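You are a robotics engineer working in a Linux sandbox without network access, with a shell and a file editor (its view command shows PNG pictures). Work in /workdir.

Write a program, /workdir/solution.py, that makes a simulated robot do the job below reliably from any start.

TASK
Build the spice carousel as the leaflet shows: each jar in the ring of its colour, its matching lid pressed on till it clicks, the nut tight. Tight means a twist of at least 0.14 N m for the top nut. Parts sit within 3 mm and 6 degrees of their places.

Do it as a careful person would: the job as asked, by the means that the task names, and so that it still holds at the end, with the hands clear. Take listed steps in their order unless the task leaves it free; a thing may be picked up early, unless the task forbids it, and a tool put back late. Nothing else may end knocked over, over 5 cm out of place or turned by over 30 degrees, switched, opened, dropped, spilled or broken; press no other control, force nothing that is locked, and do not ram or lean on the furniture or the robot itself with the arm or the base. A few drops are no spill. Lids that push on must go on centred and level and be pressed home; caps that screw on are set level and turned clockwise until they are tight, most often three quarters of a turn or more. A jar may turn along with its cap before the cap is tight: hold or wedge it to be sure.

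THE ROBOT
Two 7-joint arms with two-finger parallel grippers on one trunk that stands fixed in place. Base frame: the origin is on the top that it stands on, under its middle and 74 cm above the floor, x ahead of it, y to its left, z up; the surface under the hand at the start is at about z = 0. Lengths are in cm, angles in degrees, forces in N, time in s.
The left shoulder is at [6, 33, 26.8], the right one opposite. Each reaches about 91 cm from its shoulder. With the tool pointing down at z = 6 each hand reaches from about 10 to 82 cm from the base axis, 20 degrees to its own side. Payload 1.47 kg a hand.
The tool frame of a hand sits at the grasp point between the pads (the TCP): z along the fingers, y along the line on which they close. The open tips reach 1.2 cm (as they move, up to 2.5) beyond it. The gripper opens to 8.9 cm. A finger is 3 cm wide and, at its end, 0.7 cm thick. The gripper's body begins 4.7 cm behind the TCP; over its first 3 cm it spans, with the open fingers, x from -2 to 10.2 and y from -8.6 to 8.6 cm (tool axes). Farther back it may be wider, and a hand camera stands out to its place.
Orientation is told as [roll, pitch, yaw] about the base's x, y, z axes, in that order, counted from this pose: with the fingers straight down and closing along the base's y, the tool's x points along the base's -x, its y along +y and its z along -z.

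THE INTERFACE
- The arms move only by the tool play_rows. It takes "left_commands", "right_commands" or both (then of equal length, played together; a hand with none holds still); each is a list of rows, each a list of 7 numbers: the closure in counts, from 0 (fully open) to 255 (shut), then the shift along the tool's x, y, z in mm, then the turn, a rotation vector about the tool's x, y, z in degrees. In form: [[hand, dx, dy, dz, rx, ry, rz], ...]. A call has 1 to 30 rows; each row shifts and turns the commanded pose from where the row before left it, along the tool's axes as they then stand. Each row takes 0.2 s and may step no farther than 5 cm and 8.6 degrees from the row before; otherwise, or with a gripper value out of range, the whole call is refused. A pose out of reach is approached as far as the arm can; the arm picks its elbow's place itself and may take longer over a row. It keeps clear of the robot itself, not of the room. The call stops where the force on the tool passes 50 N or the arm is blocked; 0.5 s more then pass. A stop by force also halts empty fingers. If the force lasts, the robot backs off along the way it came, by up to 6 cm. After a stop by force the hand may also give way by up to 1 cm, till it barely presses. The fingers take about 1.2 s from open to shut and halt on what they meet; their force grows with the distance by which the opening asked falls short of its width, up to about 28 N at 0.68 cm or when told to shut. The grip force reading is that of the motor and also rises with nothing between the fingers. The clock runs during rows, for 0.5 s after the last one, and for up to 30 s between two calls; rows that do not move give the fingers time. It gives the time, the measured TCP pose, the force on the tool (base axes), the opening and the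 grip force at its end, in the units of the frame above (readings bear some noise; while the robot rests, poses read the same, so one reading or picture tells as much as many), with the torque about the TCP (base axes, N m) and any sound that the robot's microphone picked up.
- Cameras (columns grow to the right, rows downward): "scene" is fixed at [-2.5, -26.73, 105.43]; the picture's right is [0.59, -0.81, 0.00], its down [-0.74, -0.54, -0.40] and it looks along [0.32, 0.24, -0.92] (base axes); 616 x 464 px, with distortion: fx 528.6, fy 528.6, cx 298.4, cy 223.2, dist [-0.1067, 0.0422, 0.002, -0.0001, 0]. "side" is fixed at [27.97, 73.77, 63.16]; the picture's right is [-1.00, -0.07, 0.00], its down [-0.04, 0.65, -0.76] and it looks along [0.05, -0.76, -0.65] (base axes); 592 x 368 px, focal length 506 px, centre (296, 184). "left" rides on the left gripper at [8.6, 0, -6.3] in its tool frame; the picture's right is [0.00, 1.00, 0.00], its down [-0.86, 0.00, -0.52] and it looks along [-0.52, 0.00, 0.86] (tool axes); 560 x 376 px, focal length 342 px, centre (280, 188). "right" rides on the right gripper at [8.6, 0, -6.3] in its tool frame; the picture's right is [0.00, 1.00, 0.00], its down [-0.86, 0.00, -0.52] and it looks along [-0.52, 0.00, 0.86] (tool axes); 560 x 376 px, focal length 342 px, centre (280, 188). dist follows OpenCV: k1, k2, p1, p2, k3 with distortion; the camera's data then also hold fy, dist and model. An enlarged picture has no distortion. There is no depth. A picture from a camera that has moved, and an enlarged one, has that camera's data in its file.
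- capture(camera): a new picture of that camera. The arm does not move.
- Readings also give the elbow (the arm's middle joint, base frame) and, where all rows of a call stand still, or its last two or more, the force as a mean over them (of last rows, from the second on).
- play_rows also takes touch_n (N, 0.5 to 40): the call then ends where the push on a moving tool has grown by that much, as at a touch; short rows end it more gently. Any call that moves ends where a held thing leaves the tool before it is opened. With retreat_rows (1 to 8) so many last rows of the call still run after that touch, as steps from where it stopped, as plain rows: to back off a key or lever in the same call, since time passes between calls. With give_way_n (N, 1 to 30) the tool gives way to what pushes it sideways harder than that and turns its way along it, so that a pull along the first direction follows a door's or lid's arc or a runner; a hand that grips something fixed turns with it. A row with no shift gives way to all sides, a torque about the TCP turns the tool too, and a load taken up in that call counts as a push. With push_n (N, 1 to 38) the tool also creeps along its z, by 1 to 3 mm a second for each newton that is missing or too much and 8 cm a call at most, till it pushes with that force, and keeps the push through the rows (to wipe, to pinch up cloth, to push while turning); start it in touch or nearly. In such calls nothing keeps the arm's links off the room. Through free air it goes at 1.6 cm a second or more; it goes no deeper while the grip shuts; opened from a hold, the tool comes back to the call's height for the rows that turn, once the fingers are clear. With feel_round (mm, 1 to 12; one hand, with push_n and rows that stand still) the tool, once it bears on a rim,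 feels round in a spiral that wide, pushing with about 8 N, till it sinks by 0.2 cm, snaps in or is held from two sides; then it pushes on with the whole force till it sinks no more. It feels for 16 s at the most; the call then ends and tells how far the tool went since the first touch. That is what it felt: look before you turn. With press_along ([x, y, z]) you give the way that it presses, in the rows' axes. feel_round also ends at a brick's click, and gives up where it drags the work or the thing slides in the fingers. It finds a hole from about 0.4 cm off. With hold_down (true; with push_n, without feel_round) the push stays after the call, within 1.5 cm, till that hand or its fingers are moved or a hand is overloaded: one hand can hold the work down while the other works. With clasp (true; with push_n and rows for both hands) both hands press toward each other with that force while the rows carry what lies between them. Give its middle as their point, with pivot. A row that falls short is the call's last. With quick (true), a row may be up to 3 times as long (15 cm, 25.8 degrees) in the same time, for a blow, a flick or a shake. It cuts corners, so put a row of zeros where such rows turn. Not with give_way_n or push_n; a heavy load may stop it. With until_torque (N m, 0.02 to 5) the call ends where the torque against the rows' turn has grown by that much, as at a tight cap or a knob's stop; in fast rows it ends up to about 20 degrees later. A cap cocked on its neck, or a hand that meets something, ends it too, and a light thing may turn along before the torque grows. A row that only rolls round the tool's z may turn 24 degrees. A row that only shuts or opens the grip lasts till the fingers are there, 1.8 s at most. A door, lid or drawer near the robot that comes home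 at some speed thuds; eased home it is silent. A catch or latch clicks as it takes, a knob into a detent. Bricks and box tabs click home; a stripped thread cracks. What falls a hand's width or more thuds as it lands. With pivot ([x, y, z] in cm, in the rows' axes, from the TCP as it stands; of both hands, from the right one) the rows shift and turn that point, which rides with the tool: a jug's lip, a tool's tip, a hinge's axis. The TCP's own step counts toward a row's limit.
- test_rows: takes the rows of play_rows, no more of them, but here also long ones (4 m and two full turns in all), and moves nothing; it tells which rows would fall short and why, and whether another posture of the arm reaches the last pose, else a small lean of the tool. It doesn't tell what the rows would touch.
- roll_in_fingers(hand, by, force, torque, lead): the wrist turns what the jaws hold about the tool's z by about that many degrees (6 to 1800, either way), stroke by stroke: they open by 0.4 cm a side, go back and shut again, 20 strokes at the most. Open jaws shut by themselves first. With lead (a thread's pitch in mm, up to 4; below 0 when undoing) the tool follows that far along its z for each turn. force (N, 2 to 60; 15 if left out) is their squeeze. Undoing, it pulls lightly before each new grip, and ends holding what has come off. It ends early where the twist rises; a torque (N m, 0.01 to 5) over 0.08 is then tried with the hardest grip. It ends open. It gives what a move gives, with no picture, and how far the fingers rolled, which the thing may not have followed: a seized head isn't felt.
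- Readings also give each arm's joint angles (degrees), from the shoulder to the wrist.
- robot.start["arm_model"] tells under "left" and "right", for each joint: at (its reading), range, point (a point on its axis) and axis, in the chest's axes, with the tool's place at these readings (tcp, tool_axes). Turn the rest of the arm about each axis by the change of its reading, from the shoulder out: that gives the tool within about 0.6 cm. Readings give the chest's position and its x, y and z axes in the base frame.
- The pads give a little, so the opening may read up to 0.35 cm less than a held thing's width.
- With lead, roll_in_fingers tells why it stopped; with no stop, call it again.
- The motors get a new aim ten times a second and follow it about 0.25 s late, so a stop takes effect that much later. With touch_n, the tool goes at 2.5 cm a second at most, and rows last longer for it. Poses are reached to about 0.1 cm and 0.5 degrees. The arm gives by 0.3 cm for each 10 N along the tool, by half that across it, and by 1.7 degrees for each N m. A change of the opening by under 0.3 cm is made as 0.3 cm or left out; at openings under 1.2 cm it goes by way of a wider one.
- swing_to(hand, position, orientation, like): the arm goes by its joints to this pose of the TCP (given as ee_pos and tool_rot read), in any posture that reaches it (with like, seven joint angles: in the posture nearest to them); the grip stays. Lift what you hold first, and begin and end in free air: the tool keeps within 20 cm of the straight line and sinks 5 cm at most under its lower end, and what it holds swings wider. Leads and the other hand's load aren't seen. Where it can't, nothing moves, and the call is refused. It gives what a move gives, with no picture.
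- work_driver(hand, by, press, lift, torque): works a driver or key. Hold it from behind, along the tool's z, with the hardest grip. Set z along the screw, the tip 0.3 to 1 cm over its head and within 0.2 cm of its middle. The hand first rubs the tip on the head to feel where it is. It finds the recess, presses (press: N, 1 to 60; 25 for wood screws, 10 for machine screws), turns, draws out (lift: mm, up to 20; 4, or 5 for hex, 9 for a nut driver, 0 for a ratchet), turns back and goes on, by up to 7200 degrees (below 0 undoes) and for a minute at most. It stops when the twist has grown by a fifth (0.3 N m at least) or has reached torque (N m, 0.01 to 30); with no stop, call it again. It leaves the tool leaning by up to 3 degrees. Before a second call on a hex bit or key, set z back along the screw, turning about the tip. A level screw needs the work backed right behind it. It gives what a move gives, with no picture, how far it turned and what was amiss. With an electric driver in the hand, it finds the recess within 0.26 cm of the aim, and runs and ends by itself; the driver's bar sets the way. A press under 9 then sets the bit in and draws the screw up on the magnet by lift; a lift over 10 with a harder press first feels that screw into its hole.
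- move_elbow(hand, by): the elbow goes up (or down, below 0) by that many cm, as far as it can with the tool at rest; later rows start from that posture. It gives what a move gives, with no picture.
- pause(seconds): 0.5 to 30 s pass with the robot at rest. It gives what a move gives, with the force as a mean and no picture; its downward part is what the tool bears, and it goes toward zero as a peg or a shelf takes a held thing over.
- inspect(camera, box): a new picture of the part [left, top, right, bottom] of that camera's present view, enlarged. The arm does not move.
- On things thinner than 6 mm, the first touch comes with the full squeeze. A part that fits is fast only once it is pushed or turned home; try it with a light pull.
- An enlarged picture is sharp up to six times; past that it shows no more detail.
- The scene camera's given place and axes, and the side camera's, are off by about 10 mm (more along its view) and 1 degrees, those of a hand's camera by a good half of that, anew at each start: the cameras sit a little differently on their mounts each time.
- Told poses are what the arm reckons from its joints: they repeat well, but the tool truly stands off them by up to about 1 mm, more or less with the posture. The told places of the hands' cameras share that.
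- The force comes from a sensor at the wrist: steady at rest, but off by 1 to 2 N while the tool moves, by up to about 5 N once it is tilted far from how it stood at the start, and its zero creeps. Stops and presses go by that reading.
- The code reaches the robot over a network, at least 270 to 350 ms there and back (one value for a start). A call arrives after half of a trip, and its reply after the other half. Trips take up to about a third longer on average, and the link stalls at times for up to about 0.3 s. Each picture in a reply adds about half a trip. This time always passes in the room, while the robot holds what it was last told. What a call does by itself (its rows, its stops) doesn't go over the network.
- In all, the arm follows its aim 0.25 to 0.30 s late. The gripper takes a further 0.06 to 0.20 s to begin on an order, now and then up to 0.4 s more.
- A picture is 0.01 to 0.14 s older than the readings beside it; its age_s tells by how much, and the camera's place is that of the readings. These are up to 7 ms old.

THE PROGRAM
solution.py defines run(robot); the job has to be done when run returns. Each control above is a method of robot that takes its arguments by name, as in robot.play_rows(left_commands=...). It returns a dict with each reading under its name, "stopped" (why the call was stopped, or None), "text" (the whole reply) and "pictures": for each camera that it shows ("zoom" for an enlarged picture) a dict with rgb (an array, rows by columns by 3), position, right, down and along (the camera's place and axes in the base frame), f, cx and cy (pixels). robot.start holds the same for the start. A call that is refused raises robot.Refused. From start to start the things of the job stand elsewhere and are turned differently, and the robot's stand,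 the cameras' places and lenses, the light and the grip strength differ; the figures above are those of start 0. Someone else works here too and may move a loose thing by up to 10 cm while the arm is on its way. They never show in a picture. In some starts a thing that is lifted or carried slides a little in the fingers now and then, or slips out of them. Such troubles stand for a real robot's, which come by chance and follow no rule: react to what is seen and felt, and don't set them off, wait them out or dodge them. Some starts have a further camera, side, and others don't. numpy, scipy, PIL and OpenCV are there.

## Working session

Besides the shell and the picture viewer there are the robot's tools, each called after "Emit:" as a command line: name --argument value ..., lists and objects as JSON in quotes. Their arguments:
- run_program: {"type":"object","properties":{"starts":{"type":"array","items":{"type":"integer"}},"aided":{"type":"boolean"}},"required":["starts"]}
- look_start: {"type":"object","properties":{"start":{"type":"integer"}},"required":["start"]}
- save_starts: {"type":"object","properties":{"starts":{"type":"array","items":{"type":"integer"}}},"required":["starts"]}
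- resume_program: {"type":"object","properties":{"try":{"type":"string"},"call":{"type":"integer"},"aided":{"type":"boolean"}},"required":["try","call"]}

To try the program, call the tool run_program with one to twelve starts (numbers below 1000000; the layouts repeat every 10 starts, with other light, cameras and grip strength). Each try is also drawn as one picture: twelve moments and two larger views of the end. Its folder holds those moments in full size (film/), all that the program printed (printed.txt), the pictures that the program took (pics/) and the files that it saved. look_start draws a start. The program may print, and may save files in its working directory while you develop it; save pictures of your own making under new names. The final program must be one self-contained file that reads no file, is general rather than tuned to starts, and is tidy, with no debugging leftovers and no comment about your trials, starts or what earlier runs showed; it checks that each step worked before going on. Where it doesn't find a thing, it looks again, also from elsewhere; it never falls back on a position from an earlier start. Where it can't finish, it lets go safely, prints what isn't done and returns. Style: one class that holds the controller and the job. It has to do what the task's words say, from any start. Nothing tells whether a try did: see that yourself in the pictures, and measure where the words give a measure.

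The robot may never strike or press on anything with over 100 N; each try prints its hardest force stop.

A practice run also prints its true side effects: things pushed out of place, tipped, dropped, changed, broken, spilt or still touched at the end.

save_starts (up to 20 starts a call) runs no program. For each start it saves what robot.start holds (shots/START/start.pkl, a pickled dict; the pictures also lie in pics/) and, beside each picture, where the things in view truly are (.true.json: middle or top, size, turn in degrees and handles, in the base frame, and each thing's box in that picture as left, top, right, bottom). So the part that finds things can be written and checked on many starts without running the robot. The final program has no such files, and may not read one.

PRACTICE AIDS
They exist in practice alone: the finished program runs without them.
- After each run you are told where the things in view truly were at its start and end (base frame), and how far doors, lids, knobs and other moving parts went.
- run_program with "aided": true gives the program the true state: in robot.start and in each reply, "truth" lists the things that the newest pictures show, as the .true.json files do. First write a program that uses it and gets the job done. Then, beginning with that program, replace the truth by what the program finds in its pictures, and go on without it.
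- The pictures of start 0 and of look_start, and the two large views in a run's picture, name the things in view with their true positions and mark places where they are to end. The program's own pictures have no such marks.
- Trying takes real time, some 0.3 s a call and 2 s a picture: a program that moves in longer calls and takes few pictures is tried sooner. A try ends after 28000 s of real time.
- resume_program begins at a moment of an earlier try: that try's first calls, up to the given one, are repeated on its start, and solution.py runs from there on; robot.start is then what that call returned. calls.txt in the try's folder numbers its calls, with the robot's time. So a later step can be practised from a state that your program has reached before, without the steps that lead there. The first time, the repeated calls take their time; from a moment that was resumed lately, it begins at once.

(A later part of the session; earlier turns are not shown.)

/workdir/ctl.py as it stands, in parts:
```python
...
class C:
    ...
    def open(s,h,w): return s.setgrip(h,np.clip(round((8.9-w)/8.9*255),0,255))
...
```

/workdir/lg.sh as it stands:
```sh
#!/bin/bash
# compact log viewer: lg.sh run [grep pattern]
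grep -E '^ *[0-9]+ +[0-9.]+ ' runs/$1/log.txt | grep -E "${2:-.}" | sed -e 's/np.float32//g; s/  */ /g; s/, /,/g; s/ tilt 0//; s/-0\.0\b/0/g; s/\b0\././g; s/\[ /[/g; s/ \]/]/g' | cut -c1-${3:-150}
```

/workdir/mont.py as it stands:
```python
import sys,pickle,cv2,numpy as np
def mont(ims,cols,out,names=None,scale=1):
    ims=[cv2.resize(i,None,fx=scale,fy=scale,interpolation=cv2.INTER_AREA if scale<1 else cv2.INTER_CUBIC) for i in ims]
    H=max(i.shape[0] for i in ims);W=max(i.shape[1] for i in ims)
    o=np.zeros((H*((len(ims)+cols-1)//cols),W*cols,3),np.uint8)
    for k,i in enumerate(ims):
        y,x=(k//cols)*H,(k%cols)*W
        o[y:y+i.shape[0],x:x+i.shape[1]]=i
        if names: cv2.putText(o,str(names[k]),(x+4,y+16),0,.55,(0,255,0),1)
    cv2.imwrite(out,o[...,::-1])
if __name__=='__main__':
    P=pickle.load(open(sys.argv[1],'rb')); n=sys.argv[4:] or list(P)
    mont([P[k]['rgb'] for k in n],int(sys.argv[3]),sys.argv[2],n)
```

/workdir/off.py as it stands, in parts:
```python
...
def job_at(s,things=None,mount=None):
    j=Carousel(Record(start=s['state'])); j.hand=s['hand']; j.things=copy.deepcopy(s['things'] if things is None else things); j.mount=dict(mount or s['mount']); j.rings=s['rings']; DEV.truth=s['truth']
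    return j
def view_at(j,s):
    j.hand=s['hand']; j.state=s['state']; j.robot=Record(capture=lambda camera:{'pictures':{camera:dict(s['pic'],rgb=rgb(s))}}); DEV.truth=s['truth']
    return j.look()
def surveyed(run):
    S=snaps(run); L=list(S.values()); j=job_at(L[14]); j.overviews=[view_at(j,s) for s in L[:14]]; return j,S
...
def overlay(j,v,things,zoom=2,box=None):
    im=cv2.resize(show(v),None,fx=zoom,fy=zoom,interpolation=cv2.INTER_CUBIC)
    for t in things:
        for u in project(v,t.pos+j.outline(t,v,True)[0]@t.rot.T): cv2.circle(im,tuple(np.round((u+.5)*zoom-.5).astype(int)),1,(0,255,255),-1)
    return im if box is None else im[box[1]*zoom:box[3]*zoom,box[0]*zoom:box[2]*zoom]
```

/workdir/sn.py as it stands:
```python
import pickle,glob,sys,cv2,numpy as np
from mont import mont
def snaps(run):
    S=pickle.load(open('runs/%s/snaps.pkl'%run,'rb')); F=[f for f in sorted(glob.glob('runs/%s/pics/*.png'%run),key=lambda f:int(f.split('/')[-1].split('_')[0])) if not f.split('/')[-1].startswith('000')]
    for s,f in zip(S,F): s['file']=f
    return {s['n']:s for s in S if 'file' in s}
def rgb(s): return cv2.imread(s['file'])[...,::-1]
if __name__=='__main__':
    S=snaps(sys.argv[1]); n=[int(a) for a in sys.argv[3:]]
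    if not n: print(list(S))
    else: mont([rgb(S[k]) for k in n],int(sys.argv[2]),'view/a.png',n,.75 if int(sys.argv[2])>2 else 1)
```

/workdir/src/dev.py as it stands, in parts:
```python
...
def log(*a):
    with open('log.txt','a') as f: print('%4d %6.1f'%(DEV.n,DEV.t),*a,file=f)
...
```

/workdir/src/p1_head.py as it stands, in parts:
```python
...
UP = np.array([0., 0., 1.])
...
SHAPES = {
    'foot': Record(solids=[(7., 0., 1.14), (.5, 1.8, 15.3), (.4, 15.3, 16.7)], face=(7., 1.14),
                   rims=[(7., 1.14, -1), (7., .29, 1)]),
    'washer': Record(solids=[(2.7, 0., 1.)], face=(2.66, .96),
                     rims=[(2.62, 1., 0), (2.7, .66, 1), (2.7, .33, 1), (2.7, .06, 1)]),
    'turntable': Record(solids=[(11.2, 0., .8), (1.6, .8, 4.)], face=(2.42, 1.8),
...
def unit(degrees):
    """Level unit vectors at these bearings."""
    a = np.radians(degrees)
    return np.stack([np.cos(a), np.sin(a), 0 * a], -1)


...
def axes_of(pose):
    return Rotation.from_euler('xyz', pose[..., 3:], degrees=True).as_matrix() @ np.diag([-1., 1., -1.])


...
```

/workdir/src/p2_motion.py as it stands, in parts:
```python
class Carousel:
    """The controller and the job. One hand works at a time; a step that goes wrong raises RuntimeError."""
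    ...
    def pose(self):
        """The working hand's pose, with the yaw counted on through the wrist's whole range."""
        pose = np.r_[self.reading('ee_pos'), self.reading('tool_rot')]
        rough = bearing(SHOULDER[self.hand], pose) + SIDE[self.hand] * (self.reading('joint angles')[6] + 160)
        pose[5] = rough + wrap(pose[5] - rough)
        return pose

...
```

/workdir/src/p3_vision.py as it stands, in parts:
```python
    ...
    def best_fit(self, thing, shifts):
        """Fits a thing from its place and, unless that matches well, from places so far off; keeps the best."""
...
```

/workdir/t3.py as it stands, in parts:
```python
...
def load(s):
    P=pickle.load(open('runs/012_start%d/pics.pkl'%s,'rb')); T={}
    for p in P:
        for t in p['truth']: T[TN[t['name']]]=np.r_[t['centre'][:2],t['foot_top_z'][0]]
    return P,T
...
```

```bash
cd /workdir; for s in 24 25; do ./lg.sh 017_start$s | awk '$1>=40 && $1<=60' | grep -v sight| cut -c1-170; grep -E '^ +5[1-6] ' runs/017_start$s/moves.txt | cut -c1-700; done
```

```text
 40 83.0 held washer m .98 off [.91 .01 2.77] d [-.15 .01 .16] lean [0,.1] op 5.27 err [-.14,-.17,0]
 43 87.7 BRING washer -34 -137 [41.4 -14.43 1.8]
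 45 90.2 held washer m 1.00 off [.85 .02 2.81] d [-.06 .01 .04] lean [-.2,.1] op 5.27 err [-.21,-.15,-.06]
 45 90.2 carousel foot m .75 [41.39 -14.42 -.] d [-.01 .01 .] lean [0,.0] yaw .1 err [-.01,-.12,-.05] 
 47 92.5 held washer m 1.00 off [.88 .02 2.8] d [.02 -.01 -.01] lean [-.3,.1] op 5.27 err [-.23,-.17,-.01]
 47 92.5 carousel foot m .97 [41.34 -14.46 .02] d [-.05 -.04 .02] lean [0,.0] yaw .3 err [-.06,-.16,-.03] 
 50 98.2 lower True [41.33 -14.42 16.48] [-.2 -.3 .]
 51 111.2 feel [41.23 -14.5 8.52]
 52 112.6 lower True [41.22 -14.52 8.18] [-2. -1.9 .6]
 53 131.0 >> ['the right tool went since the first touch: [-.12,.02,-.13]','stopped in row 3 (right hand): the force on the tool passed its limit at 5
 53 131.0 feel [41.13 -14.47 1.74]
 54 132.4 lower True [41.14 -14.47 1.74] [-.7 -.4 1.3]
 57 135.9 carousel foot m .73 [41.34 -14.47 .03] d [. -.01 .02] lean [0,.1] yaw .1 err [-.06,-.16,-.02] 
 58 135.9 PICK turntable right -33 -138 rise .0 cost 1.1 [40. -37.6 .38]
  51  111.2 play_rows right 3 {'push_n': 8, 'feel_round': 5, 'press_along': [0.5606389945632417, 0.011561527723692233, 0.8279796186210211]} [41.86, -13.93, 11.33] [-0.6, -34.2, -136.7] F [-5.7, -2.7, 1.4] T [-0.08, 0.09, 0.04] op 5.24 25.9 J [-96, -43, 116, 105, 24, 90, -35] []
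  52  112.6 play_rows right 16 {'touch_n': 4} [41.85, -13.95, 10.98] [-0.6, -34.3, -136.8] F [-2.0, -1.9, -0.4] T [-0.08, 0.12, 0.01] op 5.24 26.3 J [-96, -44, 116, 105, 24, 89, -35] ["stopped in row 3 (right hand): the force on the tool changed by as much as was asked; the commanded pose now lies on the row's line, as far along as the tool got"]
  53  131.0 play_rows right 3 {'push_n': 8, 'feel_round': 5, 'press_along': [0.5635260489375715, 0.008650722998758492, 0.8260529990021276]} [41.76, -13.92, 4.55] [-0.7, -33.9, -137.8] F [-0.5, 0.0, 0.9] T [-0.09, -0.07, 0.07] op 5.24 26.2 J [-99, -50, 120, 107, 30, 83, -36] ['the right tool went since the first touch: [-0.12, 0.02, -0.13]', 'stopped in row 3 (right hand): the force on the tool passed its limit at 50 N (the readings are from after the stop); the commanded pose is now the measured one']
  54  132.4 play_rows right 3 {'touch_n': 4} [41.77, -13.92, 4.55] [-0.7, -33.9, -137.8] F [-0.7, -0.4, 0.3] T [-0.02, -0.08, 0.05] op 5.24 26.3 J [-99, -50, 120, 107, 30, 83, -36] ["stopped in row 2 (right hand): the force on the tool changed by as much as was asked; the commanded pose now lies on the row's line, as far along as the tool got"]
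  55  133.9 play_rows right 1 {} [41.76, -13.91, 4.55] [-0.7, -33.9, -137.8] F [-0.3, 0.0, -0.2] T [-0.03, -0.01, 0.04] op 6.44 0.0 J [-99, -50, 120, 107, 30, 83, -36] []
  56  135.9 play_rows right 5 {} [50.78, -5.97, 22.51] [-0.5, -33.9, -137.8] F [0.0, 0.2, -0.6] T [-0.07, 0.06, 0.04] op 6.44 0.1 J [-123, -56, 123, 49, 29, 122, -29] []
 40 82.4 held washer m .98 off [.99 -.06 2.79] d [-.17 -.06 .28] lean [.0,.1] op 5.41 err [-.29,-.04,-.1]
 43 86.8 BRING washer -34 -152 [37.75 -8.58 1.8]
 45 89.6 held washer m 1.00 off [.89 -.06 2.89] d [-.1 . .09] lean [-.2,-.3] op 5.41 err [-.41,-.03,-.08]
 45 89.6 carousel foot m .83 [37.68 -8.51 .01] d [-.07 .07 -.] lean [0,.0] yaw .1 err [-.12,.09,-.04] 
 47 91.9 held washer m 1.00 off [.95 -.11 2.86] d [.06 -.05 -.03] lean [-.2,.2] op 5.41 err [-.35,-.07,-.13]
 47 91.9 carousel foot m .99 [37.64 -8.51 .04] d [-.04 -.01 .02] lean [0,.0] yaw .1 err [-.16,.09,-.01] 
 50 97.6 lower True [37.58 -8.51 16.36] [.3 1.2 .1]
 51 110.6 feel [37.41 -8.59 8.34]
 52 112.7 lower True [37.43 -8.57 6.44] [-2.7 .2 .3]
 53 129.7 >> ['the right tool went since the first touch: [-.06,.07,-.07]','stopped in row 3 (right hand): the force on the tool passed its limit at 5
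 53 129.7 feel [37.44 -8.48 1.61]
 54 130.7 lower True [37.43 -8.48 1.6] [.1 1.9 .6]
 57 134.2 carousel foot m .37 [37.65 -8.5 .03] d [.01 .01 -.] lean [.0,0] yaw 0 err [-.05,-.1,-.02] 
 58 134.2 PICK turntable right -33 -150 rise .0 cost 1.1 [37.71 -41.65 .33]
  51  110.6 play_rows right 3 {'push_n': 8, 'feel_round': 5, 'press_along': [0.5620833778521305, 0.008661009220543775, 0.8270352249219016]} [38.23, -8.32, 11.23] [-0.6, -34.7, -152.6] F [-4.5, 0.6, 0.7] T [-0.24, 0.1, 0.13] op 5.41 26.8 J [13, 26, 24, 105, -3, 85, 13] []
  52  112.7 play_rows right 16 {'touch_n': 4} [38.25, -8.3, 9.33] [-0.5, -34.9, -152.7] F [-2.7, 0.2, -0.7] T [-0.21, 0.1, 0.11] op 5.41 27.1 J [14, 28, 24, 106, -4, 83, 13] ["stopped in row 6 (right hand): the force on the tool changed by as much as was asked; the commanded pose now lies on the row's line, as far along as the tool got"]
  53  129.7 play_rows right 3 {'push_n': 8, 'feel_round': 5, 'press_along': [0.572145873445516, 0.007157084458870436, 0.8201206470034248]} [38.22, -8.21, 4.51] [-0.4, -34.1, -152.2] F [-0.3, 2.9, -0.3] T [-0.18, -0.01, 0.11] op 5.41 27.1 J [15, 32, 22, 108, -6, 76, 14] ['the right tool went since the first touch: [-0.06, 0.07, -0.07]', 'stopped in row 3 (right hand): the force on the tool passed its limit at 50 N (the readings are from after the stop); the commanded pose is now the measured one']
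  54  130.7 play_rows right 3 {'touch_n': 4} [38.21, -8.2, 4.5] [-0.1, -34.1, -152.3] F [0.1, 1.9, -0.4] T [-0.22, -0.02, 0.14] op 5.41 26.8 J [15, 32, 22, 108, -6, 76, 14] ["stopped in row 1 (right hand): the force on the tool changed by as much as was asked; the commanded pose now lies on the row's line, as far along as the tool got"]
  55  132.3 play_rows right 1 {} [38.2, -8.21, 4.49] [-0.2, -34.1, -152.3] F [-0.4, 1.6, -0.9] T [-0.24, 0.01, 0.14] op 6.4 0.0 J [15, 32, 22, 108, -6, 76, 14] []
  56  134.2 play_rows right 5 {} [49.02, -2.51, 22.59] [-0.2, -33.9, -152.3] F [-0.1, 1.1, -0.1] T [-0.15, 0.0, 0.08] op 6.4 0.1 J [24, 49, 21, 47, -8, 119, 13] []
```

```bash
cd /workdir; cat > st.py <<'E'
import re,sys,glob,numpy as np
np.set_printoptions(precision=2,suppress=True,linewidth=200)
def vec(s): return np.array([float(x) for x in re.findall(r'-?\d+\.?\d*',s)])
for f in sorted(glob.glob('runs/%s_start*/log.txt'%sys.argv[1])):
    L=[l for l in open(f) if re.match(r' *\d+ +[\d.]+ ',l)]; out=[]; base=0
    pr=[]; lows={}; kind=None; z0=0
    for l in L:
        w=l.split()
        if w[2]=='BRING': kind=w[4] if w[4] in('jar','lid') else w[3]
        if w[2]=='lower': z0=vec(l[l.index('['):l.index(']')])[2]; lows.setdefault(kind,[]).append(z0)
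        if w[2]=='feel': lows[kind].append('F')
        if w[2]=='press':
            p=vec(l[l.index('['):]); pr.append('%s%s:%.1f/%d'%('' if w[3]=='28' else '+','' if w[4]=='True' else 'NO',z0-p[2],p[5]))
    print(f[9:-8],' '.join(pr))
    print('    ',' | '.join(k[:3]+' '+' '.join(x if x=='F' else '%.2f'%x for x in v[:14]) for k,v in lows.items()))
E
python3 st.py 017; ./lg.sh 017_start26 | awk '$1>=38 && $1<=50 || $1>=236 && $1<=250' | cut -c1-150; ./lg.sh 017_start29 | awk '$1>=30 && $1<=60' | tail -n +22 | grep -v lid | cut -c1-140
```

```text
start20 NO:1.3/21 +:3.7/25 :0.4/27 :0.4/27 :1.4/22 :0.5/28 :0.5/27 :1.3/21 :1.5/21
     was 13.82 1.83 | tur 13.93 6.77 F 2.75 | sle 13.90 6.96 | nut 16.35 | jar 3.51 3.45 3.45 3.51 3.55 3.56 3.50 3.46 | lid 10.70 10.66 10.67 10.65 10.69 10.69 10.65 10.67
start21 
     
start22 :0.4/26 :1.2/22 NO:1.4/22 +:3.5/31 :1.3/22 :0.6/25 :1.2/22 :0.2/27
     was 16.32 F 1.57 | tur 13.94 12.00 F 2.65 | sle 13.93 6.71 | nut 16.46 | jar 3.88 3.89 3.89 3.96 F 3.95 F 3.90 3.96 F 4.01 F 3.89 4.00 | lid 11.04 11.10 11.05 11.10 11.18 F 11.16 F 11.04 11.10 11.04 11.18 F 11.18
start23 NO:1.3/22 +:3.6/23 :0.4/26 :1.2/23 :1.2/23 NO:1.2/21 +:4.2/30 :1.4/22 :1.1/22 :1.1/23
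     was 15.15 F 6.31 F 1.74 | tur 16.84 F 15.38 F 2.83 | sle 13.94 11.39 F 6.94 | nut 16.23 | jar 3.53 3.53 3.56 3.62 3.62 3.65 3.57 3.63 | lid 10.76 10.75 10.78 10.69 10.77 10.80 10.73 10.80
start24 :1.0/23 :1.1/23 :1.1/23 :0.8/25 :0.4/27 :0.4/28 :1.0/24 NO:1.2/26 +:4.6/27
     was 16.48 F 8.18 F 1.74 | tur 13.94 11.23 F 2.85 | sle 13.88 6.93 | nut 16.55 F 16.07 | jar 3.56 3.53 3.51 3.60 3.65 3.67 3.60 3.69 | lid 10.78 10.81 10.78 10.80 10.73 10.83 10.77 10.89
start25 :1.2/22 :0.4/27 :0.4/27 :1.3/23 :0.4/26 :0.6/26 :1.1/23 :1.2/22
     was 16.36 F 6.44 F 1.60 | tur 15.02 F 6.23 F 2.66 | sle 13.74 6.72 | nut 15.99 | jar 3.42 3.53 3.61 3.63 3.66 3.60 3.65 3.68 | lid 10.83 10.77 10.82 10.80 10.80 10.87 10.83 10.83
start26 :1.4/21 :0.4/27 :0.9/26 :1.5/21 :1.3/24 :1.4/21 :1.2/23 :1.3/22
     was 16.52 F 1.71 | tur 14.16 F 2.85 | sle 13.87 6.93 | nut 16.45 | jar 3.43 3.38 3.51 3.47 5.17 F 4.19 F 4.03 F 3.57 3.55 4.33 F | lid 10.77 10.75 10.73 10.71 10.83 10.74 10.73 10.74
start27 NO:1.2/22 +:4.5/27 :0.5/27 NO:0.9/26 +:3.2/31 :1.1/27 :1.3/26 :0.9/26 :1.2/23 :1.2/22
     was 16.46 F 7.46 F 1.76 | tur 16.78 F 2.87 | sle 13.85 6.95 | nut 16.37 | jar 3.68 3.53 3.51 3.62 3.58 3.61 3.62 3.63 | lid 10.73 10.74 10.73 10.76 10.68 10.72 10.71 10.73
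start28 :1.0/23 :0.5/27 :0.6/26 :0.8/26 :0.6/26 :1.0/19 :1.2/22 NO:1.0/26 +:3.6/27
     was 16.58 F 1.76 | tur 15.19 F 2.84 | sle 13.95 6.89 | nut 16.26 | jar 3.61 3.56 3.54 3.54 3.59 3.61 3.61 3.59 | lid 10.79 10.79 10.84 10.77 10.69 10.73 10.75 10.82
start29 
     was 13.87 1.64 | tur 16.63 F
 40 83.1 held washer m .96 off [.93 -.05 2.86] d [-.18 -.05 .24] lean [-.1,.0] op 5.35 err [-.3,-.12,-.07]
 42 86.7 >> ['stopped in row 5 (right hand): the held thing left the tool; the commanded pose is now the measured one']
 42 86.7 TROUBLE the washer slipped out of the fingers
 50 97.1 found washer m .00 [18.56 -24.39 .09] d lean [0,0] yaw 15.2 err [-.04,.11,.09] 
 237 613.4 held blue jar m .72 off [.1 .02 8.2] d [.08 .02 .35] lean [.1,-.4] op 3.72 err [.06,-.03,1.2]
 237 613.4 carousel turntable m .80 [41.77 -14.21 2.83] d [.04 -.05 .01] lean [-.5,-1.2] yaw -3.7 err [.05,-.05,-.07] tilt 2 
 239 618.1 held blue jar m .80 off [.06 .02 7.86] d [-.04 -. -.34] lean [1.7,.7] op 3.72 err [.2,.06,1.49] tilt 1
 239 618.1 carousel turntable m .86 [41.78 -14.21 2.86] d [.01 -. .03] lean [-.6,-1.5] yaw -3.7 err [.06,-.07,-.04] tilt 2 
 242 623.1 lower True [50.05 -14.85 5.17] [.8 .2 -1.2]
 243 640.6 >> ['the left tool went since the first touch: [.16,.52,-.17]']
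 243 640.6 feel [50.16 -14.44 4.99]
 243 640.6 TROUBLE the blue jar would not go into its place
 243 640.6 spot [16. -2.5 .] 6.3
 246 645.8 held blue jar m .61 off [.04 .01 7.88] d [-.03 -.01 .01] lean [3.0,.0] op 3.72 err [.38,-.1,1.84]
 247 650.9 TROUBLE2 the blue jar met something on its way down
 247 650.9 spot [25. -4. .] 5.5
 250 654.1 held blue jar m .99 off [-.41 -.06 9.73] d [-.44 -.07 1.86] lean [-1.4,.1] op 3.72 err [-.02,-.01,-.02] tilt 2
 32 57.7 PICK washer right -17 -201 rise .0 cost 6.4 [23.94 -34.9 .31]
 36 74.3 sight washer m .71 [23.89 -34.88 .29] d [-.04 .02 -.02] lean [.0,0] yaw -7.4 err [.09,.12,-.11] [.89]
 38 76.9 sight washer m .78 [23.92 -34.87 .49] d [.03 . .2] lean [.0,0] yaw -7.4 err [.12,.13,.09] [.92]
 41 84.5 held washer m .94 off [.38 -.08 2.95] d [-.17 -.08 .27] lean [.4,.0] op 5.28 err [-.14,.09,-.12]
 43 88.6 spot [16. -8.5 .] 4.4
 46 92.8 held washer m .95 off [.37 -.13 2.91] d [-. -.05 -.04] lean [-.4,-.1] op 5.28 err [-.08,.11,-.09]
 51 104.1 PICK washer right -34 -222 rise .0 cost 1.6 [15.97 -8.27 .]
 55 107.7 sight washer m .61 [16.11 -8.3 -.03] d [.14 -.03 -.03] lean [.0,0] yaw -3.1 err [.11,.1,-.03] [.98]
 57 110.7 sight washer m .82 [16.17 -8.32 .06] d [.05 -.02 .09] lean [.0,0] yaw -3.1 err [.17,.08,.06] [.89]
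 60 119.2 held washer m 1.00 off [.97 -.11 2.79] d [-.23 -.11 .28] lean [.2,0] op 5.21 err [-.14,.27,-.05]
```

```bash
cd /workdir; cat > t11.py <<'E'
import re,sys,glob,numpy as np
def vec(s): return np.array([float(x) for x in re.findall(r'-?\d+\.?\d*',s)])
def err(l): return vec(l[l.index('err ['):].split(']')[0]) if 'err [' in l else np.full(3,np.nan)
for f in sorted(glob.glob('runs/%s_start*/log.txt'%sys.argv[1])):
    L=[l for l in open(f) if re.match(r' *\d+ +[\d.]+ ',l)]; o=[]
    for l in L:
        w=l.split()
        if w[2] in('PICK','BRING'):
            if w[3]!='washer': break
            a=np.radians(float(w[6] if w[2]=='PICK' else w[5])); u=np.array([np.cos(a),np.sin(a),0]); o.append('\n   '+w[2]+(w[5] if w[2]=='PICK' else ''))
        if w[2] in('sight','held','carousel') and o: e=err(l); o.append('%s %.2f/%.2f'%(w[2][0],e@u,e[2]))
    print(f[9:-8],' '.join(o).replace('\n   BRING','| B'))
E
python3 t11.py 017; for s in 20 22 23 24 25 26 27 28; do ./lg.sh 017_start$s ' held ' 200 | awk -v s=$s '{m=0; for(i=1;i<=NF;i++) if($i=="m") m=$(i+1); if (m<.8 && $0!~/turntable|nut/) print s,$0}' | cut -c1-130; done | head -40
```

```text
start20 
   PICK-34 s 0.04/0.01 s 0.06/-0.02 h 0.07/-0.03 | B h 0.15/-0.01 c -0.02/-0.04 h 0.14/0.03 c -0.00/-0.02 c 0.11/0.01
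start21 
start22 
   PICK-17 s -0.04/-0.39 s -0.20/-0.04 h 0.10/-0.22 h -0.02/-0.32 
   PICK-34 s -0.21/-0.09 s -0.13/-0.22 h 0.15/-0.27 | B h 0.07/-0.29 c -0.16/-0.05 h 0.15/-0.27 c -0.17/-0.05 c -0.12/-0.12
start23 
   PICK-17 s 0.20/-0.03 s 0.17/0.02 h 0.20/-0.01 h 0.20/0.03 
   PICK-34 s 0.20/-0.10 s 0.11/0.05 h 0.23/0.02 | B h 0.01/0.23 c -0.06/-0.05 h 0.25/-0.00 c 0.01/0.01 c -0.69/0.12
start24 
   PICK-34 s 0.07/0.05 s 0.07/0.04 h 0.22/-0.00 | B h 0.26/-0.06 c 0.09/-0.05 h 0.28/-0.01 c 0.15/-0.03 c 0.15/-0.02
start25 
   PICK-34 s 0.04/-0.11 s -0.02/0.03 h 0.28/-0.10 | B h 0.38/-0.08 c 0.06/-0.04 h 0.34/-0.13 c 0.10/-0.01 c 0.09/-0.02
start26 
   PICK-34 s 0.28/-0.26 s 0.11/0.03 h 0.32/-0.07 
   PICK-34 s 0.19/-0.13 s 0.05/0.10 h 0.29/-0.05 | B h 0.33/0.00 c -0.00/-0.04 h 0.38/0.02 c 0.03/0.01 c 0.05/0.03
start27 
   PICK-34 s 0.02/0.04 s 0.11/-0.12 h 0.14/-0.00 | B h 0.16/-0.04 c 0.05/-0.05 h 0.17/-0.08 c 0.02/-0.03 c -0.66/0.02
start28 
   PICK-34 s -0.01/0.01 s -0.04/0.05 h 0.16/-0.06 | B h 0.26/-0.08 c -0.02/-0.04 h 0.28/-0.01 c -0.02/0.00 c -0.04/0.05
start29 
   PICK-17 s -0.04/-0.11 s -0.07/0.09 h 0.16/-0.12 h 0.11/-0.09 
   PICK-34 s -0.01/-0.03 s -0.07/0.06 h 0.28/-0.05 | B h 0.13/-0.03 c 0.79/-0.05 h 0.33/-0.07 c 0.77/-0.03 c 0.79/0.03
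22  247 635.2 held green jar m .79 off [.02 .12 7.49] d [.13 .12 -.36] lean [.7,-1.0] op 4.21 err [.3,-.32,.71] tilt 1
22  792 1834.0 >> ['the left tool went since the first touch: [.29,.38,-.07]','heard: snap','stopped in row 3 (left hand): it sank
23  95 217.0 >> ['the right tool went since the first touch: [-.36,.05,-1.44]','stopped in row 3 (right hand): it sank and bears a
23  121 290.2 >> ['the right tool went since the first touch: [-.04,-.13,.01]','stopped in row 3 (right hand): it sank and bears a
26  42 86.7 >> ['stopped in row 5 (right hand): the held thing left the tool; the commanded pose is now the measured one']
26  237 613.4 held blue jar m .72 off [.1 .02 8.2] d [.08 .02 .35] lean [.1,-.4] op 3.72 err [.06,-.03,1.2]
26  246 645.8 held blue jar m .61 off [.04 .01 7.88] d [-.03 -.01 .01] lean [3.0,.0] op 3.72 err [.38,-.1,1.84]
```

```bash
cd /workdir; cat > t8.py <<'E'
from off import *
import sys,re
RUNS=['017_start%d'%s for s in (20,22,23,24,25,26,27,28)]
C={}
def heldviews(kind):
    if kind in C: return C[kind]
    out=[]
    for run in RUNS:
        S=snaps(run)
        for n,s in S.items():
            t=s['things'].get(kind)
            if t is not None and t.state=='held' and kind in s['truth'] and s['truth'][kind]['tilt']<6:
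                j=job_at(s); out.append((run,n,s,view_at(j,s)))
    C[kind]=out; return out
BIAS={20:0,22:-.16,23:0,24:.13,25:.08,26:.02,27:.03,28:-.02}
def test(kind,rims,draw=None,verbose=False):
    SHAPES[kind].rims=rims
    ims=[]; E=[]
    for run,n,s,v in heldviews(kind):
        j=job_at(s); t=j.things[kind]; t.views=[v]; t.frame=axes_of(v.pose)
        T=s['truth'][kind]; h={'washer':1.,'nut':3.5}[kind]; u=unit(v.pose[5])
        p0=np.array(T['centre'])-[0,0,h/2]
        m=j.best_fit(t,[-.35*UP,.35*UP]); d=t.pos-p0
        E.append((m,d@u-BIAS[int(run[9:])],d@np.cross(UP,u),d[2],np.degrees(t.rot[:,2]@u),np.degrees(t.rot[:,2]@np.cross(UP,u)),T['tilt']))
        if verbose: print(run[9:],n,np.round(E[-1],2))
        ims.append(overlay(j,v,[t],3,(170,190,390,320) if kind=='washer' else (190,150,370,330)))
    print(np.mean(E,0),np.std(E,0))
    if draw: mont(ims[draw],2 if kind=='washer' else 3,'view/a.png')
if __name__=='__main__':
    test('washer',[(2.62,1.,0),(2.7,.66,1),(2.7,.33,1),(2.7,.06,1)],draw=slice(0,24,4))
    test('washer',[(2.56,1.,0),(2.64,.66,1),(2.64,.33,1),(2.64,.06,1)])
    test('washer',[(2.6,1.,0),(2.68,.66,1),(2.68,.34,1),(2.62,.02,1)])
    test('washer',[(2.6,1.,0),(2.7,.9,1),(2.7,.66,1),(2.7,.34,1),(2.6,.0,1)])
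    test('washer',[(2.6,1.,0),(2.7,.68,1),(2.7,.32,1)])
    test('washer',[(2.57,1.,0),(2.65,.66,1),(2.65,.34,1),(2.57,.0,1)])
E
python3 t8.py
```

```text
[ 0.98  0.21 -0.01 -0.07 -0.01 -0.    0.17] [0.03 0.08 0.06 0.11 0.54 0.23 0.46]
[ 0.98  0.07 -0.01 -0.03 -0.07  0.01  0.17] [0.04 0.07 0.06 0.1  0.44 0.23 0.46]
[ 0.96  0.1  -0.01 -0.04  0.03  0.    0.17] [0.04 0.08 0.06 0.11 0.55 0.22 0.46]
[ 0.96  0.12 -0.01 -0.04  0.1  -0.02  0.17] [0.03 0.09 0.06 0.11 0.54 0.23 0.46]
[ 0.98  0.22 -0.01 -0.07 -0.06 -0.01  0.17] [0.03 0.09 0.06 0.11 0.44 0.26 0.46]
[ 0.95  0.04 -0.01 -0.02 -0.01  0.01  0.17] [0.04 0.09 0.05 0.11 0.55 0.23 0.46]
```

View /workdir/view/a.png

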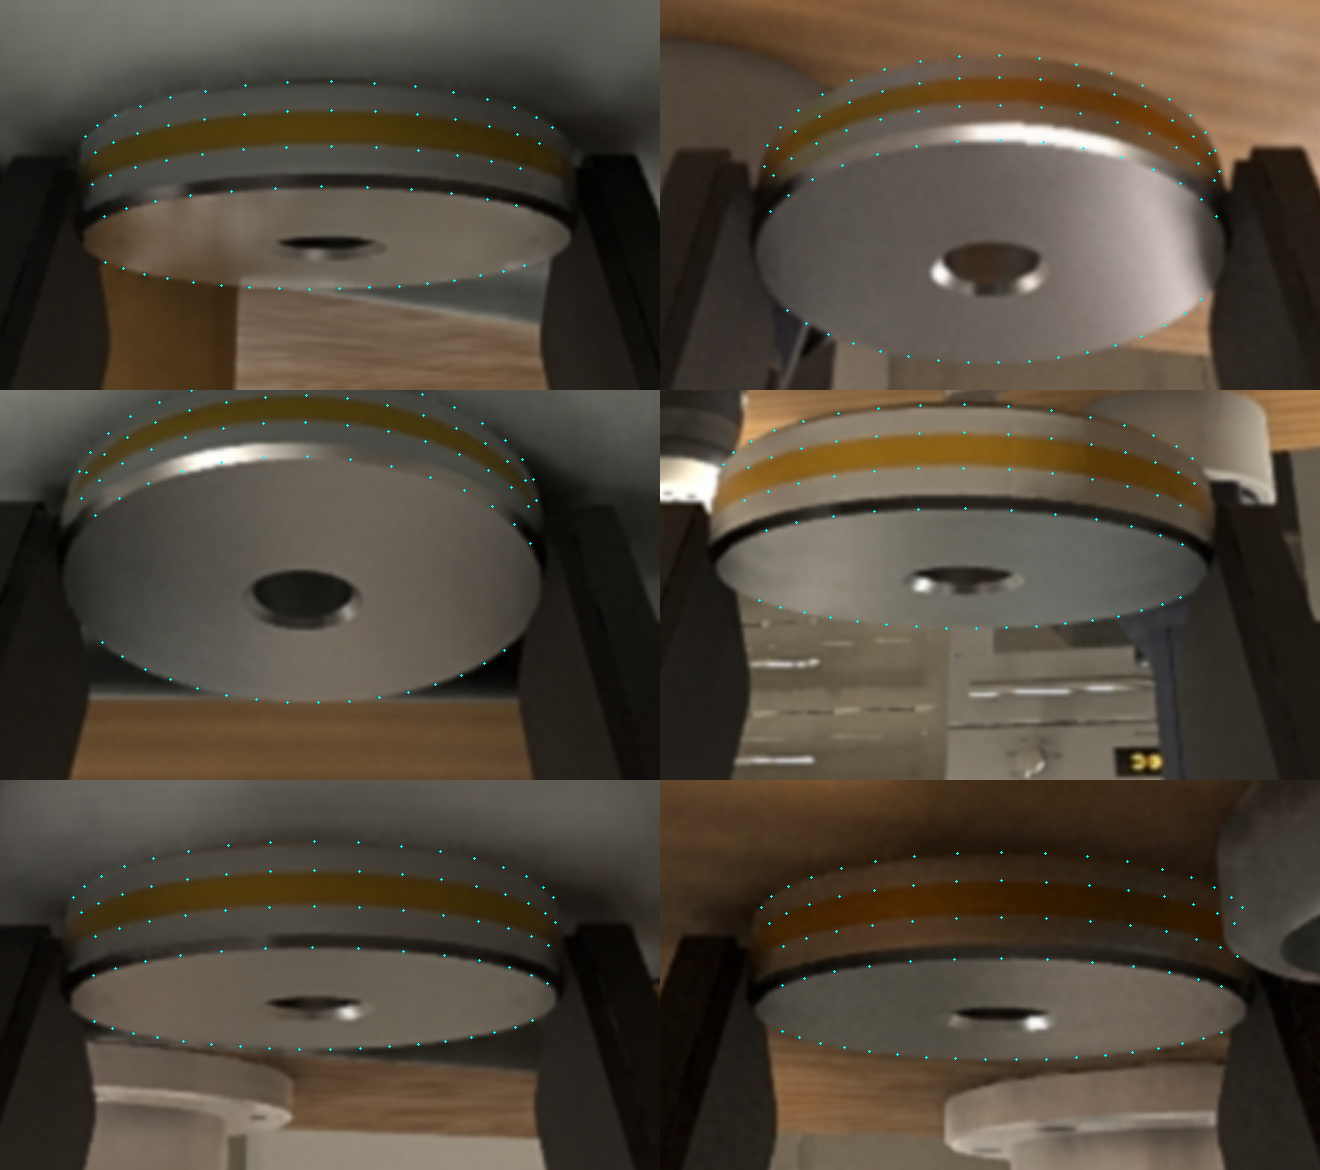

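```bash
cd /workdir; cat > t9.py <<'E'
from t8 import *
import glob,json
print({tuple(sorted(k for k in json.load(open(f)) )) for f in glob.glob('shots/*/pics/000_[lr]*[^e].json')})
test('washer',[(2.54,1.,0),(2.62,.66,1),(2.62,.33,1),(2.6,.05,1)])
Carousel.slack=lambda s,t:np.array([.3,.05,.3,.7,3.,2.,.02])
test('nut',[(1.74, 3.05, 0), (1.72, 1.85, 1), (1.2, 0., 1)],draw=slice(0,24,4))
test('nut',[(1.72, 3.1, 0), (1.72, 1.8, 1), (1.2, 0., 1)])
test('nut',[(1.72, 3.1, 0), (1.72, 1.9, 1), (1.2, 0., 1)])
test('nut',[(1.72, 3.0, 0), (1.72, 1.8, 1), (1.2, 0., 1)])
j,S=surveyed('017_start21') if 0 else (None,None)
E
python3 t9.py; ./lg.sh 017_start26 | awk '$1>=228 && $1<=300' | grep -E 'held|PICK|lower|feel' | cut -c1-130; grep -E '^ +(23[0-9]|26[0-9]) ' runs/017_start26/moves.txt | cut -c1-170;  ./lg.sh 017_start21 | head -24 | tail -22 | grep -E 'washer|nut|sleeve|survey'
```

```text
{('things', 'time_s')}
[ 0.98 -0.01 -0.01 -0.01 -0.05  0.01  0.17] [0.04 0.08 0.06 0.1  0.44 0.23 0.46]
[ 0.85  0.01  0.    0.07 -0.67  0.03  0.5 ] [0.08 0.09 0.09 0.13 0.58 0.32 0.5 ]
[ 0.83  0.13  0.   -0.08 -0.89  0.04  0.5 ] [0.08 0.11 0.09 0.19 0.56 0.27 0.5 ]
[ 0.85  0.1   0.   -0.05 -1.18  0.05  0.5 ] [0.08 0.12 0.09 0.15 0.42 0.29 0.5 ]
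[ 0.86  0.01  0.    0.08 -0.29  0.08  0.5 ] [0.09 0.11 0.09 0.14 0.41 0.29 0.5 ]
 237 613.4 held blue jar m .72 off [.1 .02 8.2] d [.08 .02 .35] lean [.1,-.4] op 3.72 err [.06,-.03,1.2]
 239 618.1 held blue jar m .80 off [.06 .02 7.86] d [-.04 -. -.34] lean [1.7,.7] op 3.72 err [.2,.06,1.49] tilt 1
 242 623.1 lower True [50.05 -14.85 5.17] [.8 .2 -1.2]
 243 640.6 feel [50.16 -14.44 4.99]
 246 645.8 held blue jar m .61 off [.04 .01 7.88] d [-.03 -.01 .01] lean [3.0,.0] op 3.72 err [.38,-.1,1.84]
 250 654.1 held blue jar m .99 off [-.41 -.06 9.73] d [-.44 -.07 1.86] lean [-1.4,.1] op 3.72 err [-.02,-.01,-.02] tilt 2
 255 663.9 PICK blue jar left 0 182 rise .0 cost .3 [25.08 -4.09 .]
 266 680.1 held blue jar m .83 off [.16 .01 7.31] d [.14 .01 -.48] lean [2.1,.9] op 4.2 err [.29,.01,.48]
 268 685.3 held blue jar m .81 off [.14 .03 7.29] d [-.01 .02 -.02] lean [.4,.5] op 4.2 err [.32,.03,.52] tilt 2
 271 691.9 lower True [50.04 -14.53 4.19] [.1 .4 2.3]
 272 709.4 feel [50.39 -14.29 3.95]
 273 711.1 lower True [50.51 -14.19 4.03] [. -.5 3.1]
 274 728.4 feel [50.46 -13.63 3.92]
 277 733.0 held blue jar m .99 off [-.56 -.09 7.79] d [-.7 -.12 .5] lean [2.7,.0] op 4.2 err [-.01,-.08,-.02] tilt 2
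 282 743.6 PICK blue jar left 0 189 rise .0 cost .4 [23.45 -5.57 .]
 293 759.7 held blue jar m .86 off [-.08 .09 7.59] d [-.01 .09 -.15] lean [1.0,.3] op 4.2 err [.08,-.02,.15]
 296 762.0 held blue jar m .89 off [.05 .11 7.28] d [.13 .03 -.31] lean [1.2,1.0] op 4.2 err [.25,.04,.48] tilt 1
 298 766.9 held blue jar m .93 off [-.22 .12 7.74] d [-.27 .01 .46] lean [-1.7,-1.2] op 4.2 err [-.03,-.1,-.08] tilt 3
 230  601.0 play_rows left 4 {} [32.91, 14.53, 12.47] [-0.2, -0.2, 170.8] F [0.0, 0.3, -0.8] T [-0.04, -0.01, 0.0] op 5.43 0.1 J [37, -19, -3, 154, -1, 45, 26] []
 232  604.2 play_rows left 9 {'touch_n': 4} [32.88, 14.4, 8.27] [-0.2, -0.1, 170.2] F [-0.1, 0.0, -0.5] T [-0.01, -0.02, 0.0] op 5.43 0.1 J [37, -12, -3, 157, -1, 35, 26]
 233  607.2 play_rows left 1 {} [32.82, 14.53, 8.26] [-0.1, 0.0, 170.3] F [-0.1, -0.2, -0.4] T [-0.01, -0.02, 0.0] op 4.28 27.4 J [37, -12, -3, 157, -1, 35, 26] []
 234  608.5 play_rows left 2 {} [32.73, 14.51, 9.77] [-0.2, 0.0, 170.2] F [-0.1, 0.0, -0.7] T [0.0, -0.03, 0.01] op 4.0 0.5 J [37, -15, -2, 156, -1, 38, 26] []
 236  613.4 play_rows left 17 {} [49.97, -14.71, 22.68] [0.0, -0.1, -157.3] F [0.0, 0.8, -1.0] T [-0.12, 0.0, 0.02] op 3.72 26.8 J [45, 38, 4, 64, -2, 78, 71] []
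 238  618.1 play_rows left 16 {'touch_n': 5} [50.03, -14.73, 14.83] [0.4, -0.3, -157.2] F [-0.1, 0.4, -1.1] T [-0.06, -0.03, 0.0] op 3.72 27.2 J [45, 40, 4, 74, -2, 66, 7
 261  672.4 play_rows left 11 {'touch_n': 4} [25.1, -4.16, 7.75] [0.2, 0.0, -178.0] F [0.3, 0.2, -0.6] T [-0.04, 0.03, 0.0] op 5.43 0.0 J [47, 5, 16, 139, -2, 36, 66] []
 262  674.4 play_rows left 1 {} [25.1, -4.15, 7.78] [0.2, 0.0, -178.0] F [0.2, 0.5, -0.3] T [-0.07, 0.03, 0.0] op 4.2 27.3 J [47, 5, 16, 139, -2, 36, 66] []
 263  675.7 play_rows left 2 {} [25.06, -4.14, 9.3] [0.2, 0.0, -178.0] F [0.3, 0.4, -1.7] T [-0.07, 0.03, 0.0] op 4.2 27.2 J [46, 3, 16, 139, -1, 39, 66] []
 265  680.1 play_rows left 16 {} [50.07, -14.83, 22.47] [0.2, 0.2, -147.2] F [0.0, 0.4, -1.3] T [-0.08, -0.01, -0.01] op 4.2 27.3 J [44, 38, 6, 64, -4, 78, 82] []
 267  685.3 play_rows left 18 {'touch_n': 5} [49.48, -14.63, 13.87] [0.7, 2.1, -147.3] F [0.2, 0.1, -1.0] T [-0.03, 0.02, 0.01] op 4.2 26.9 J [45, 38, 5, 78, -6, 63, 84] 
 269  687.7 play_rows left 4 {'touch_n': 5} [49.42, -14.7, 12.34] [0.4, 2.7, -147.3] F [0.3, 0.2, -1.4] T [-0.03, 0.01, 0.0] op 4.2 26.8 J [45, 40, 4, 78, -6, 62, 84] []
 30 51.5 nut [20.63 -50.42 .26] 4 err [.23,.08,-.19]
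 30 51.5 sleeve [19.35 -41.66 .17] 3 err [.15,.04,-.2]
 30 51.5 washer [7.78 -44.87 -.25] 3 err [.18,-.07,-.25]
 30 51.5 TROUBLE there is no room or reach for the washer
 30 51.5 TROUBLE there is no room or reach for the washer
 30 51.5 TROUBLE there is no room or reach for the washer
```

View /workdir/view/a.png

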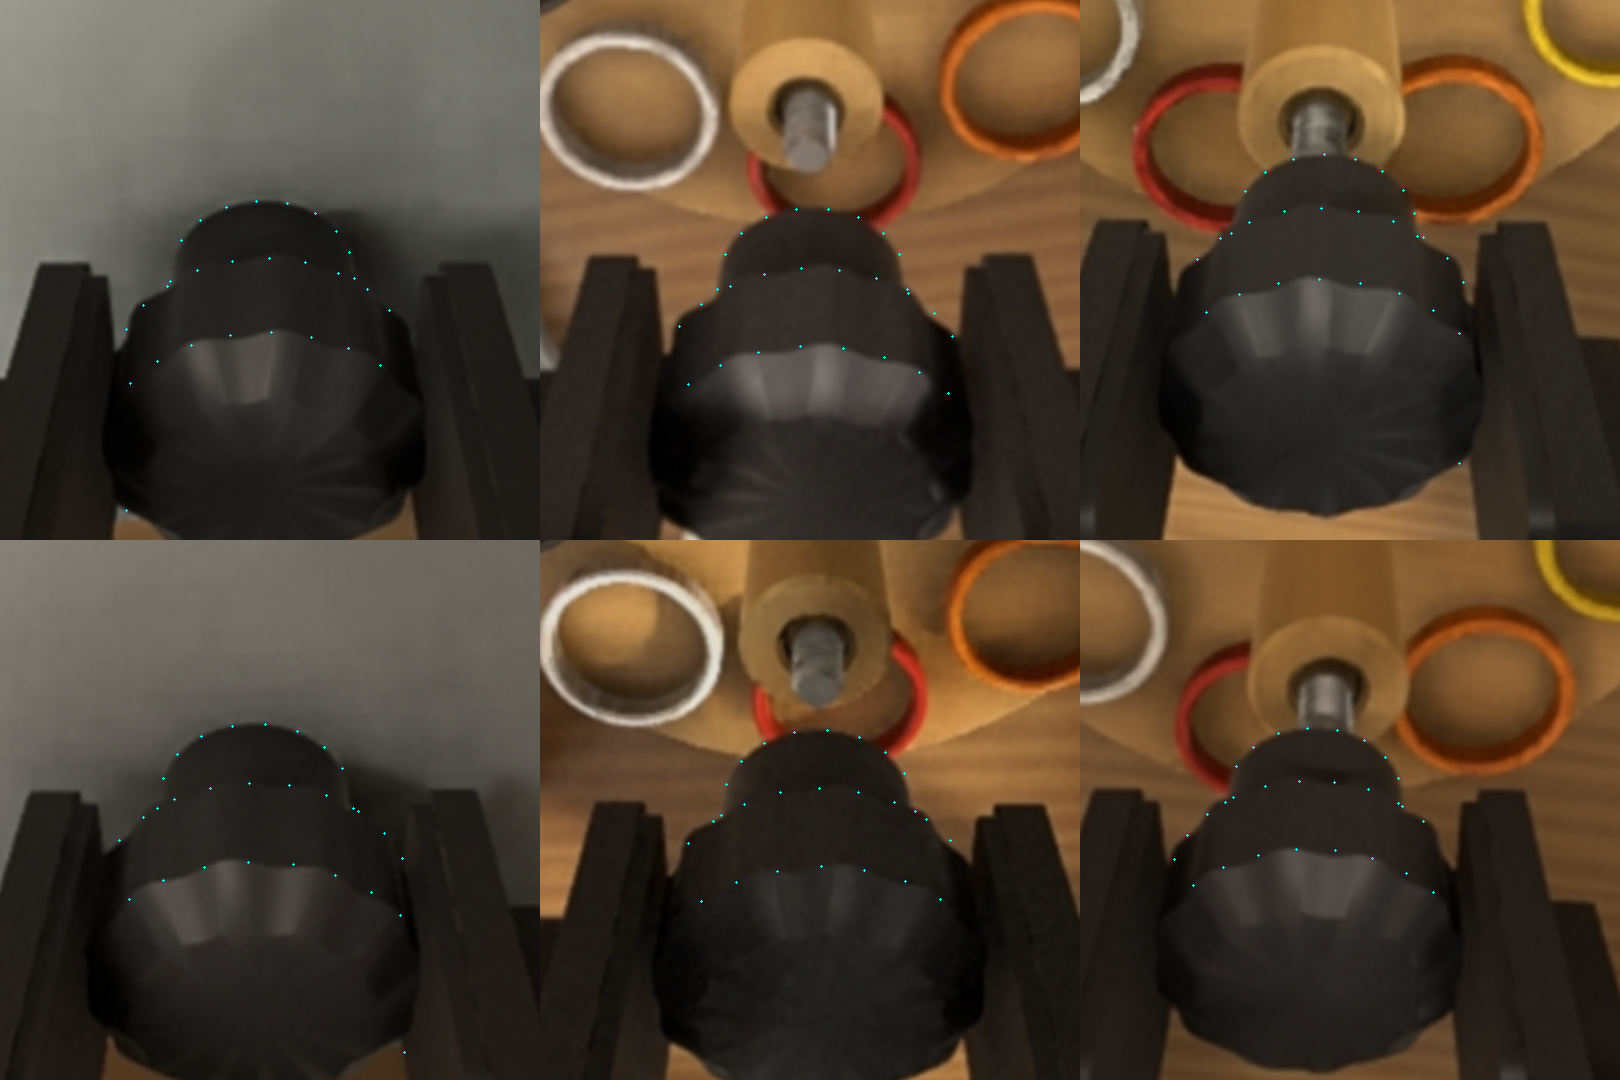

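```bash
cd /workdir; grep -E '^ +(3[89]|4[0-4]) ' runs/017_start26/moves.txt | cut -c1-200; cat > t12.py <<'E'
from off import *
S=snaps('017_start26'); ims=[]
for n in (237,266,296):
    s=S[n]; j=job_at(s); v=view_at(j,s); t=j.things['blue jar']; T=s['truth']['blue jar']; t.pos=np.array(T['centre'])-[0,0,4.025]; t.rot=np.eye(3)
    ims.append(overlay(j,v,[t],2,(160,60,400,376)))
mont(ims,3,'view/a.png')
import json;print(json.load(open(s['file'].replace('.png','.json'))))
E
python3 t12.py; for s in 20 22 23 24 25 26 27 28; do awk -v s=$s '/play_rows/ && / op /{for(i=1;i<=NF;i++) if($i=="op"){o=$(i+1);g=$(i+2)}; if (pg>20 && g<20 && $5>1) print s,$1,$2,$5,o,g; pg=g}' runs/017_start$s/moves.txt; done
```

```text
  38   81.1 play_rows right 24 {'touch_n': 4} [16.51, -26.32, 2.79] [-0.3, -34.0, -146.8] F [0.3, 0.0, 0.2] T [0.02, 0.04, -0.05] op 6.41 0.0 J [6, -11, 28, 168, 6, 56, -6] []
  39   83.1 play_rows right 1 {} [16.53, -26.32, 2.82] [-0.2, -33.9, -146.9] F [0.4, 0.1, 0.8] T [-0.01, 0.04, -0.05] op 5.35 27.3 J [6, -11, 28, 168, 6, 56, -6] []
  41   84.9 play_rows right 2 {} [16.49, -26.34, 4.33] [-0.2, -33.9, -146.9] F [0.7, -0.1, -0.8] T [0.02, 0.1, -0.1] op 5.35 27.2 J [8, -16, 28, 168, 8, 60, -7] []
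  42   86.7 play_rows right 8 {} [22.33, -22.64, 14.53] [0.0, -33.9, -147.0] F [0.4, 0.1, 0.2] T [-0.01, 0.04, -0.07] op 2.13 1.4 J [5, -20, 27, 149, 6, 83, -8] ['stopped in row 5 (right hand): the he
  43   88.2 play_rows right 3 {} [26.87, -19.74, 22.56] [0.1, -34.0, -147.0] F [0.6, 0.1, 0.1] T [0.02, 0.07, -0.07] op 0.0 15.0 J [4, -15, 27, 131, 4, 96, -6] []
  44   90.5 play_rows right 1 {} [26.86, -19.73, 22.52] [0.1, -34.0, -147.0] F [0.5, 0.0, 0.1] T [0.03, 0.07, -0.07] op 8.88 0.1 J [4, -15, 27, 131, 4, 96, -6] []
{'position': [57.38, -9.83, 28.77], 'right': [0.4767, -0.879, 0.0003], 'down': [-0.762, -0.4131, 0.4988], 'along': [-0.4383, -0.238, -0.8668], 'f': 341.7, 'cx': 280.0, 'cy': 188.0, 'age_s': 0.117}
26 42 86.7 8 2.13 1.4
26 234 608.5 2 4.0 0.5
```

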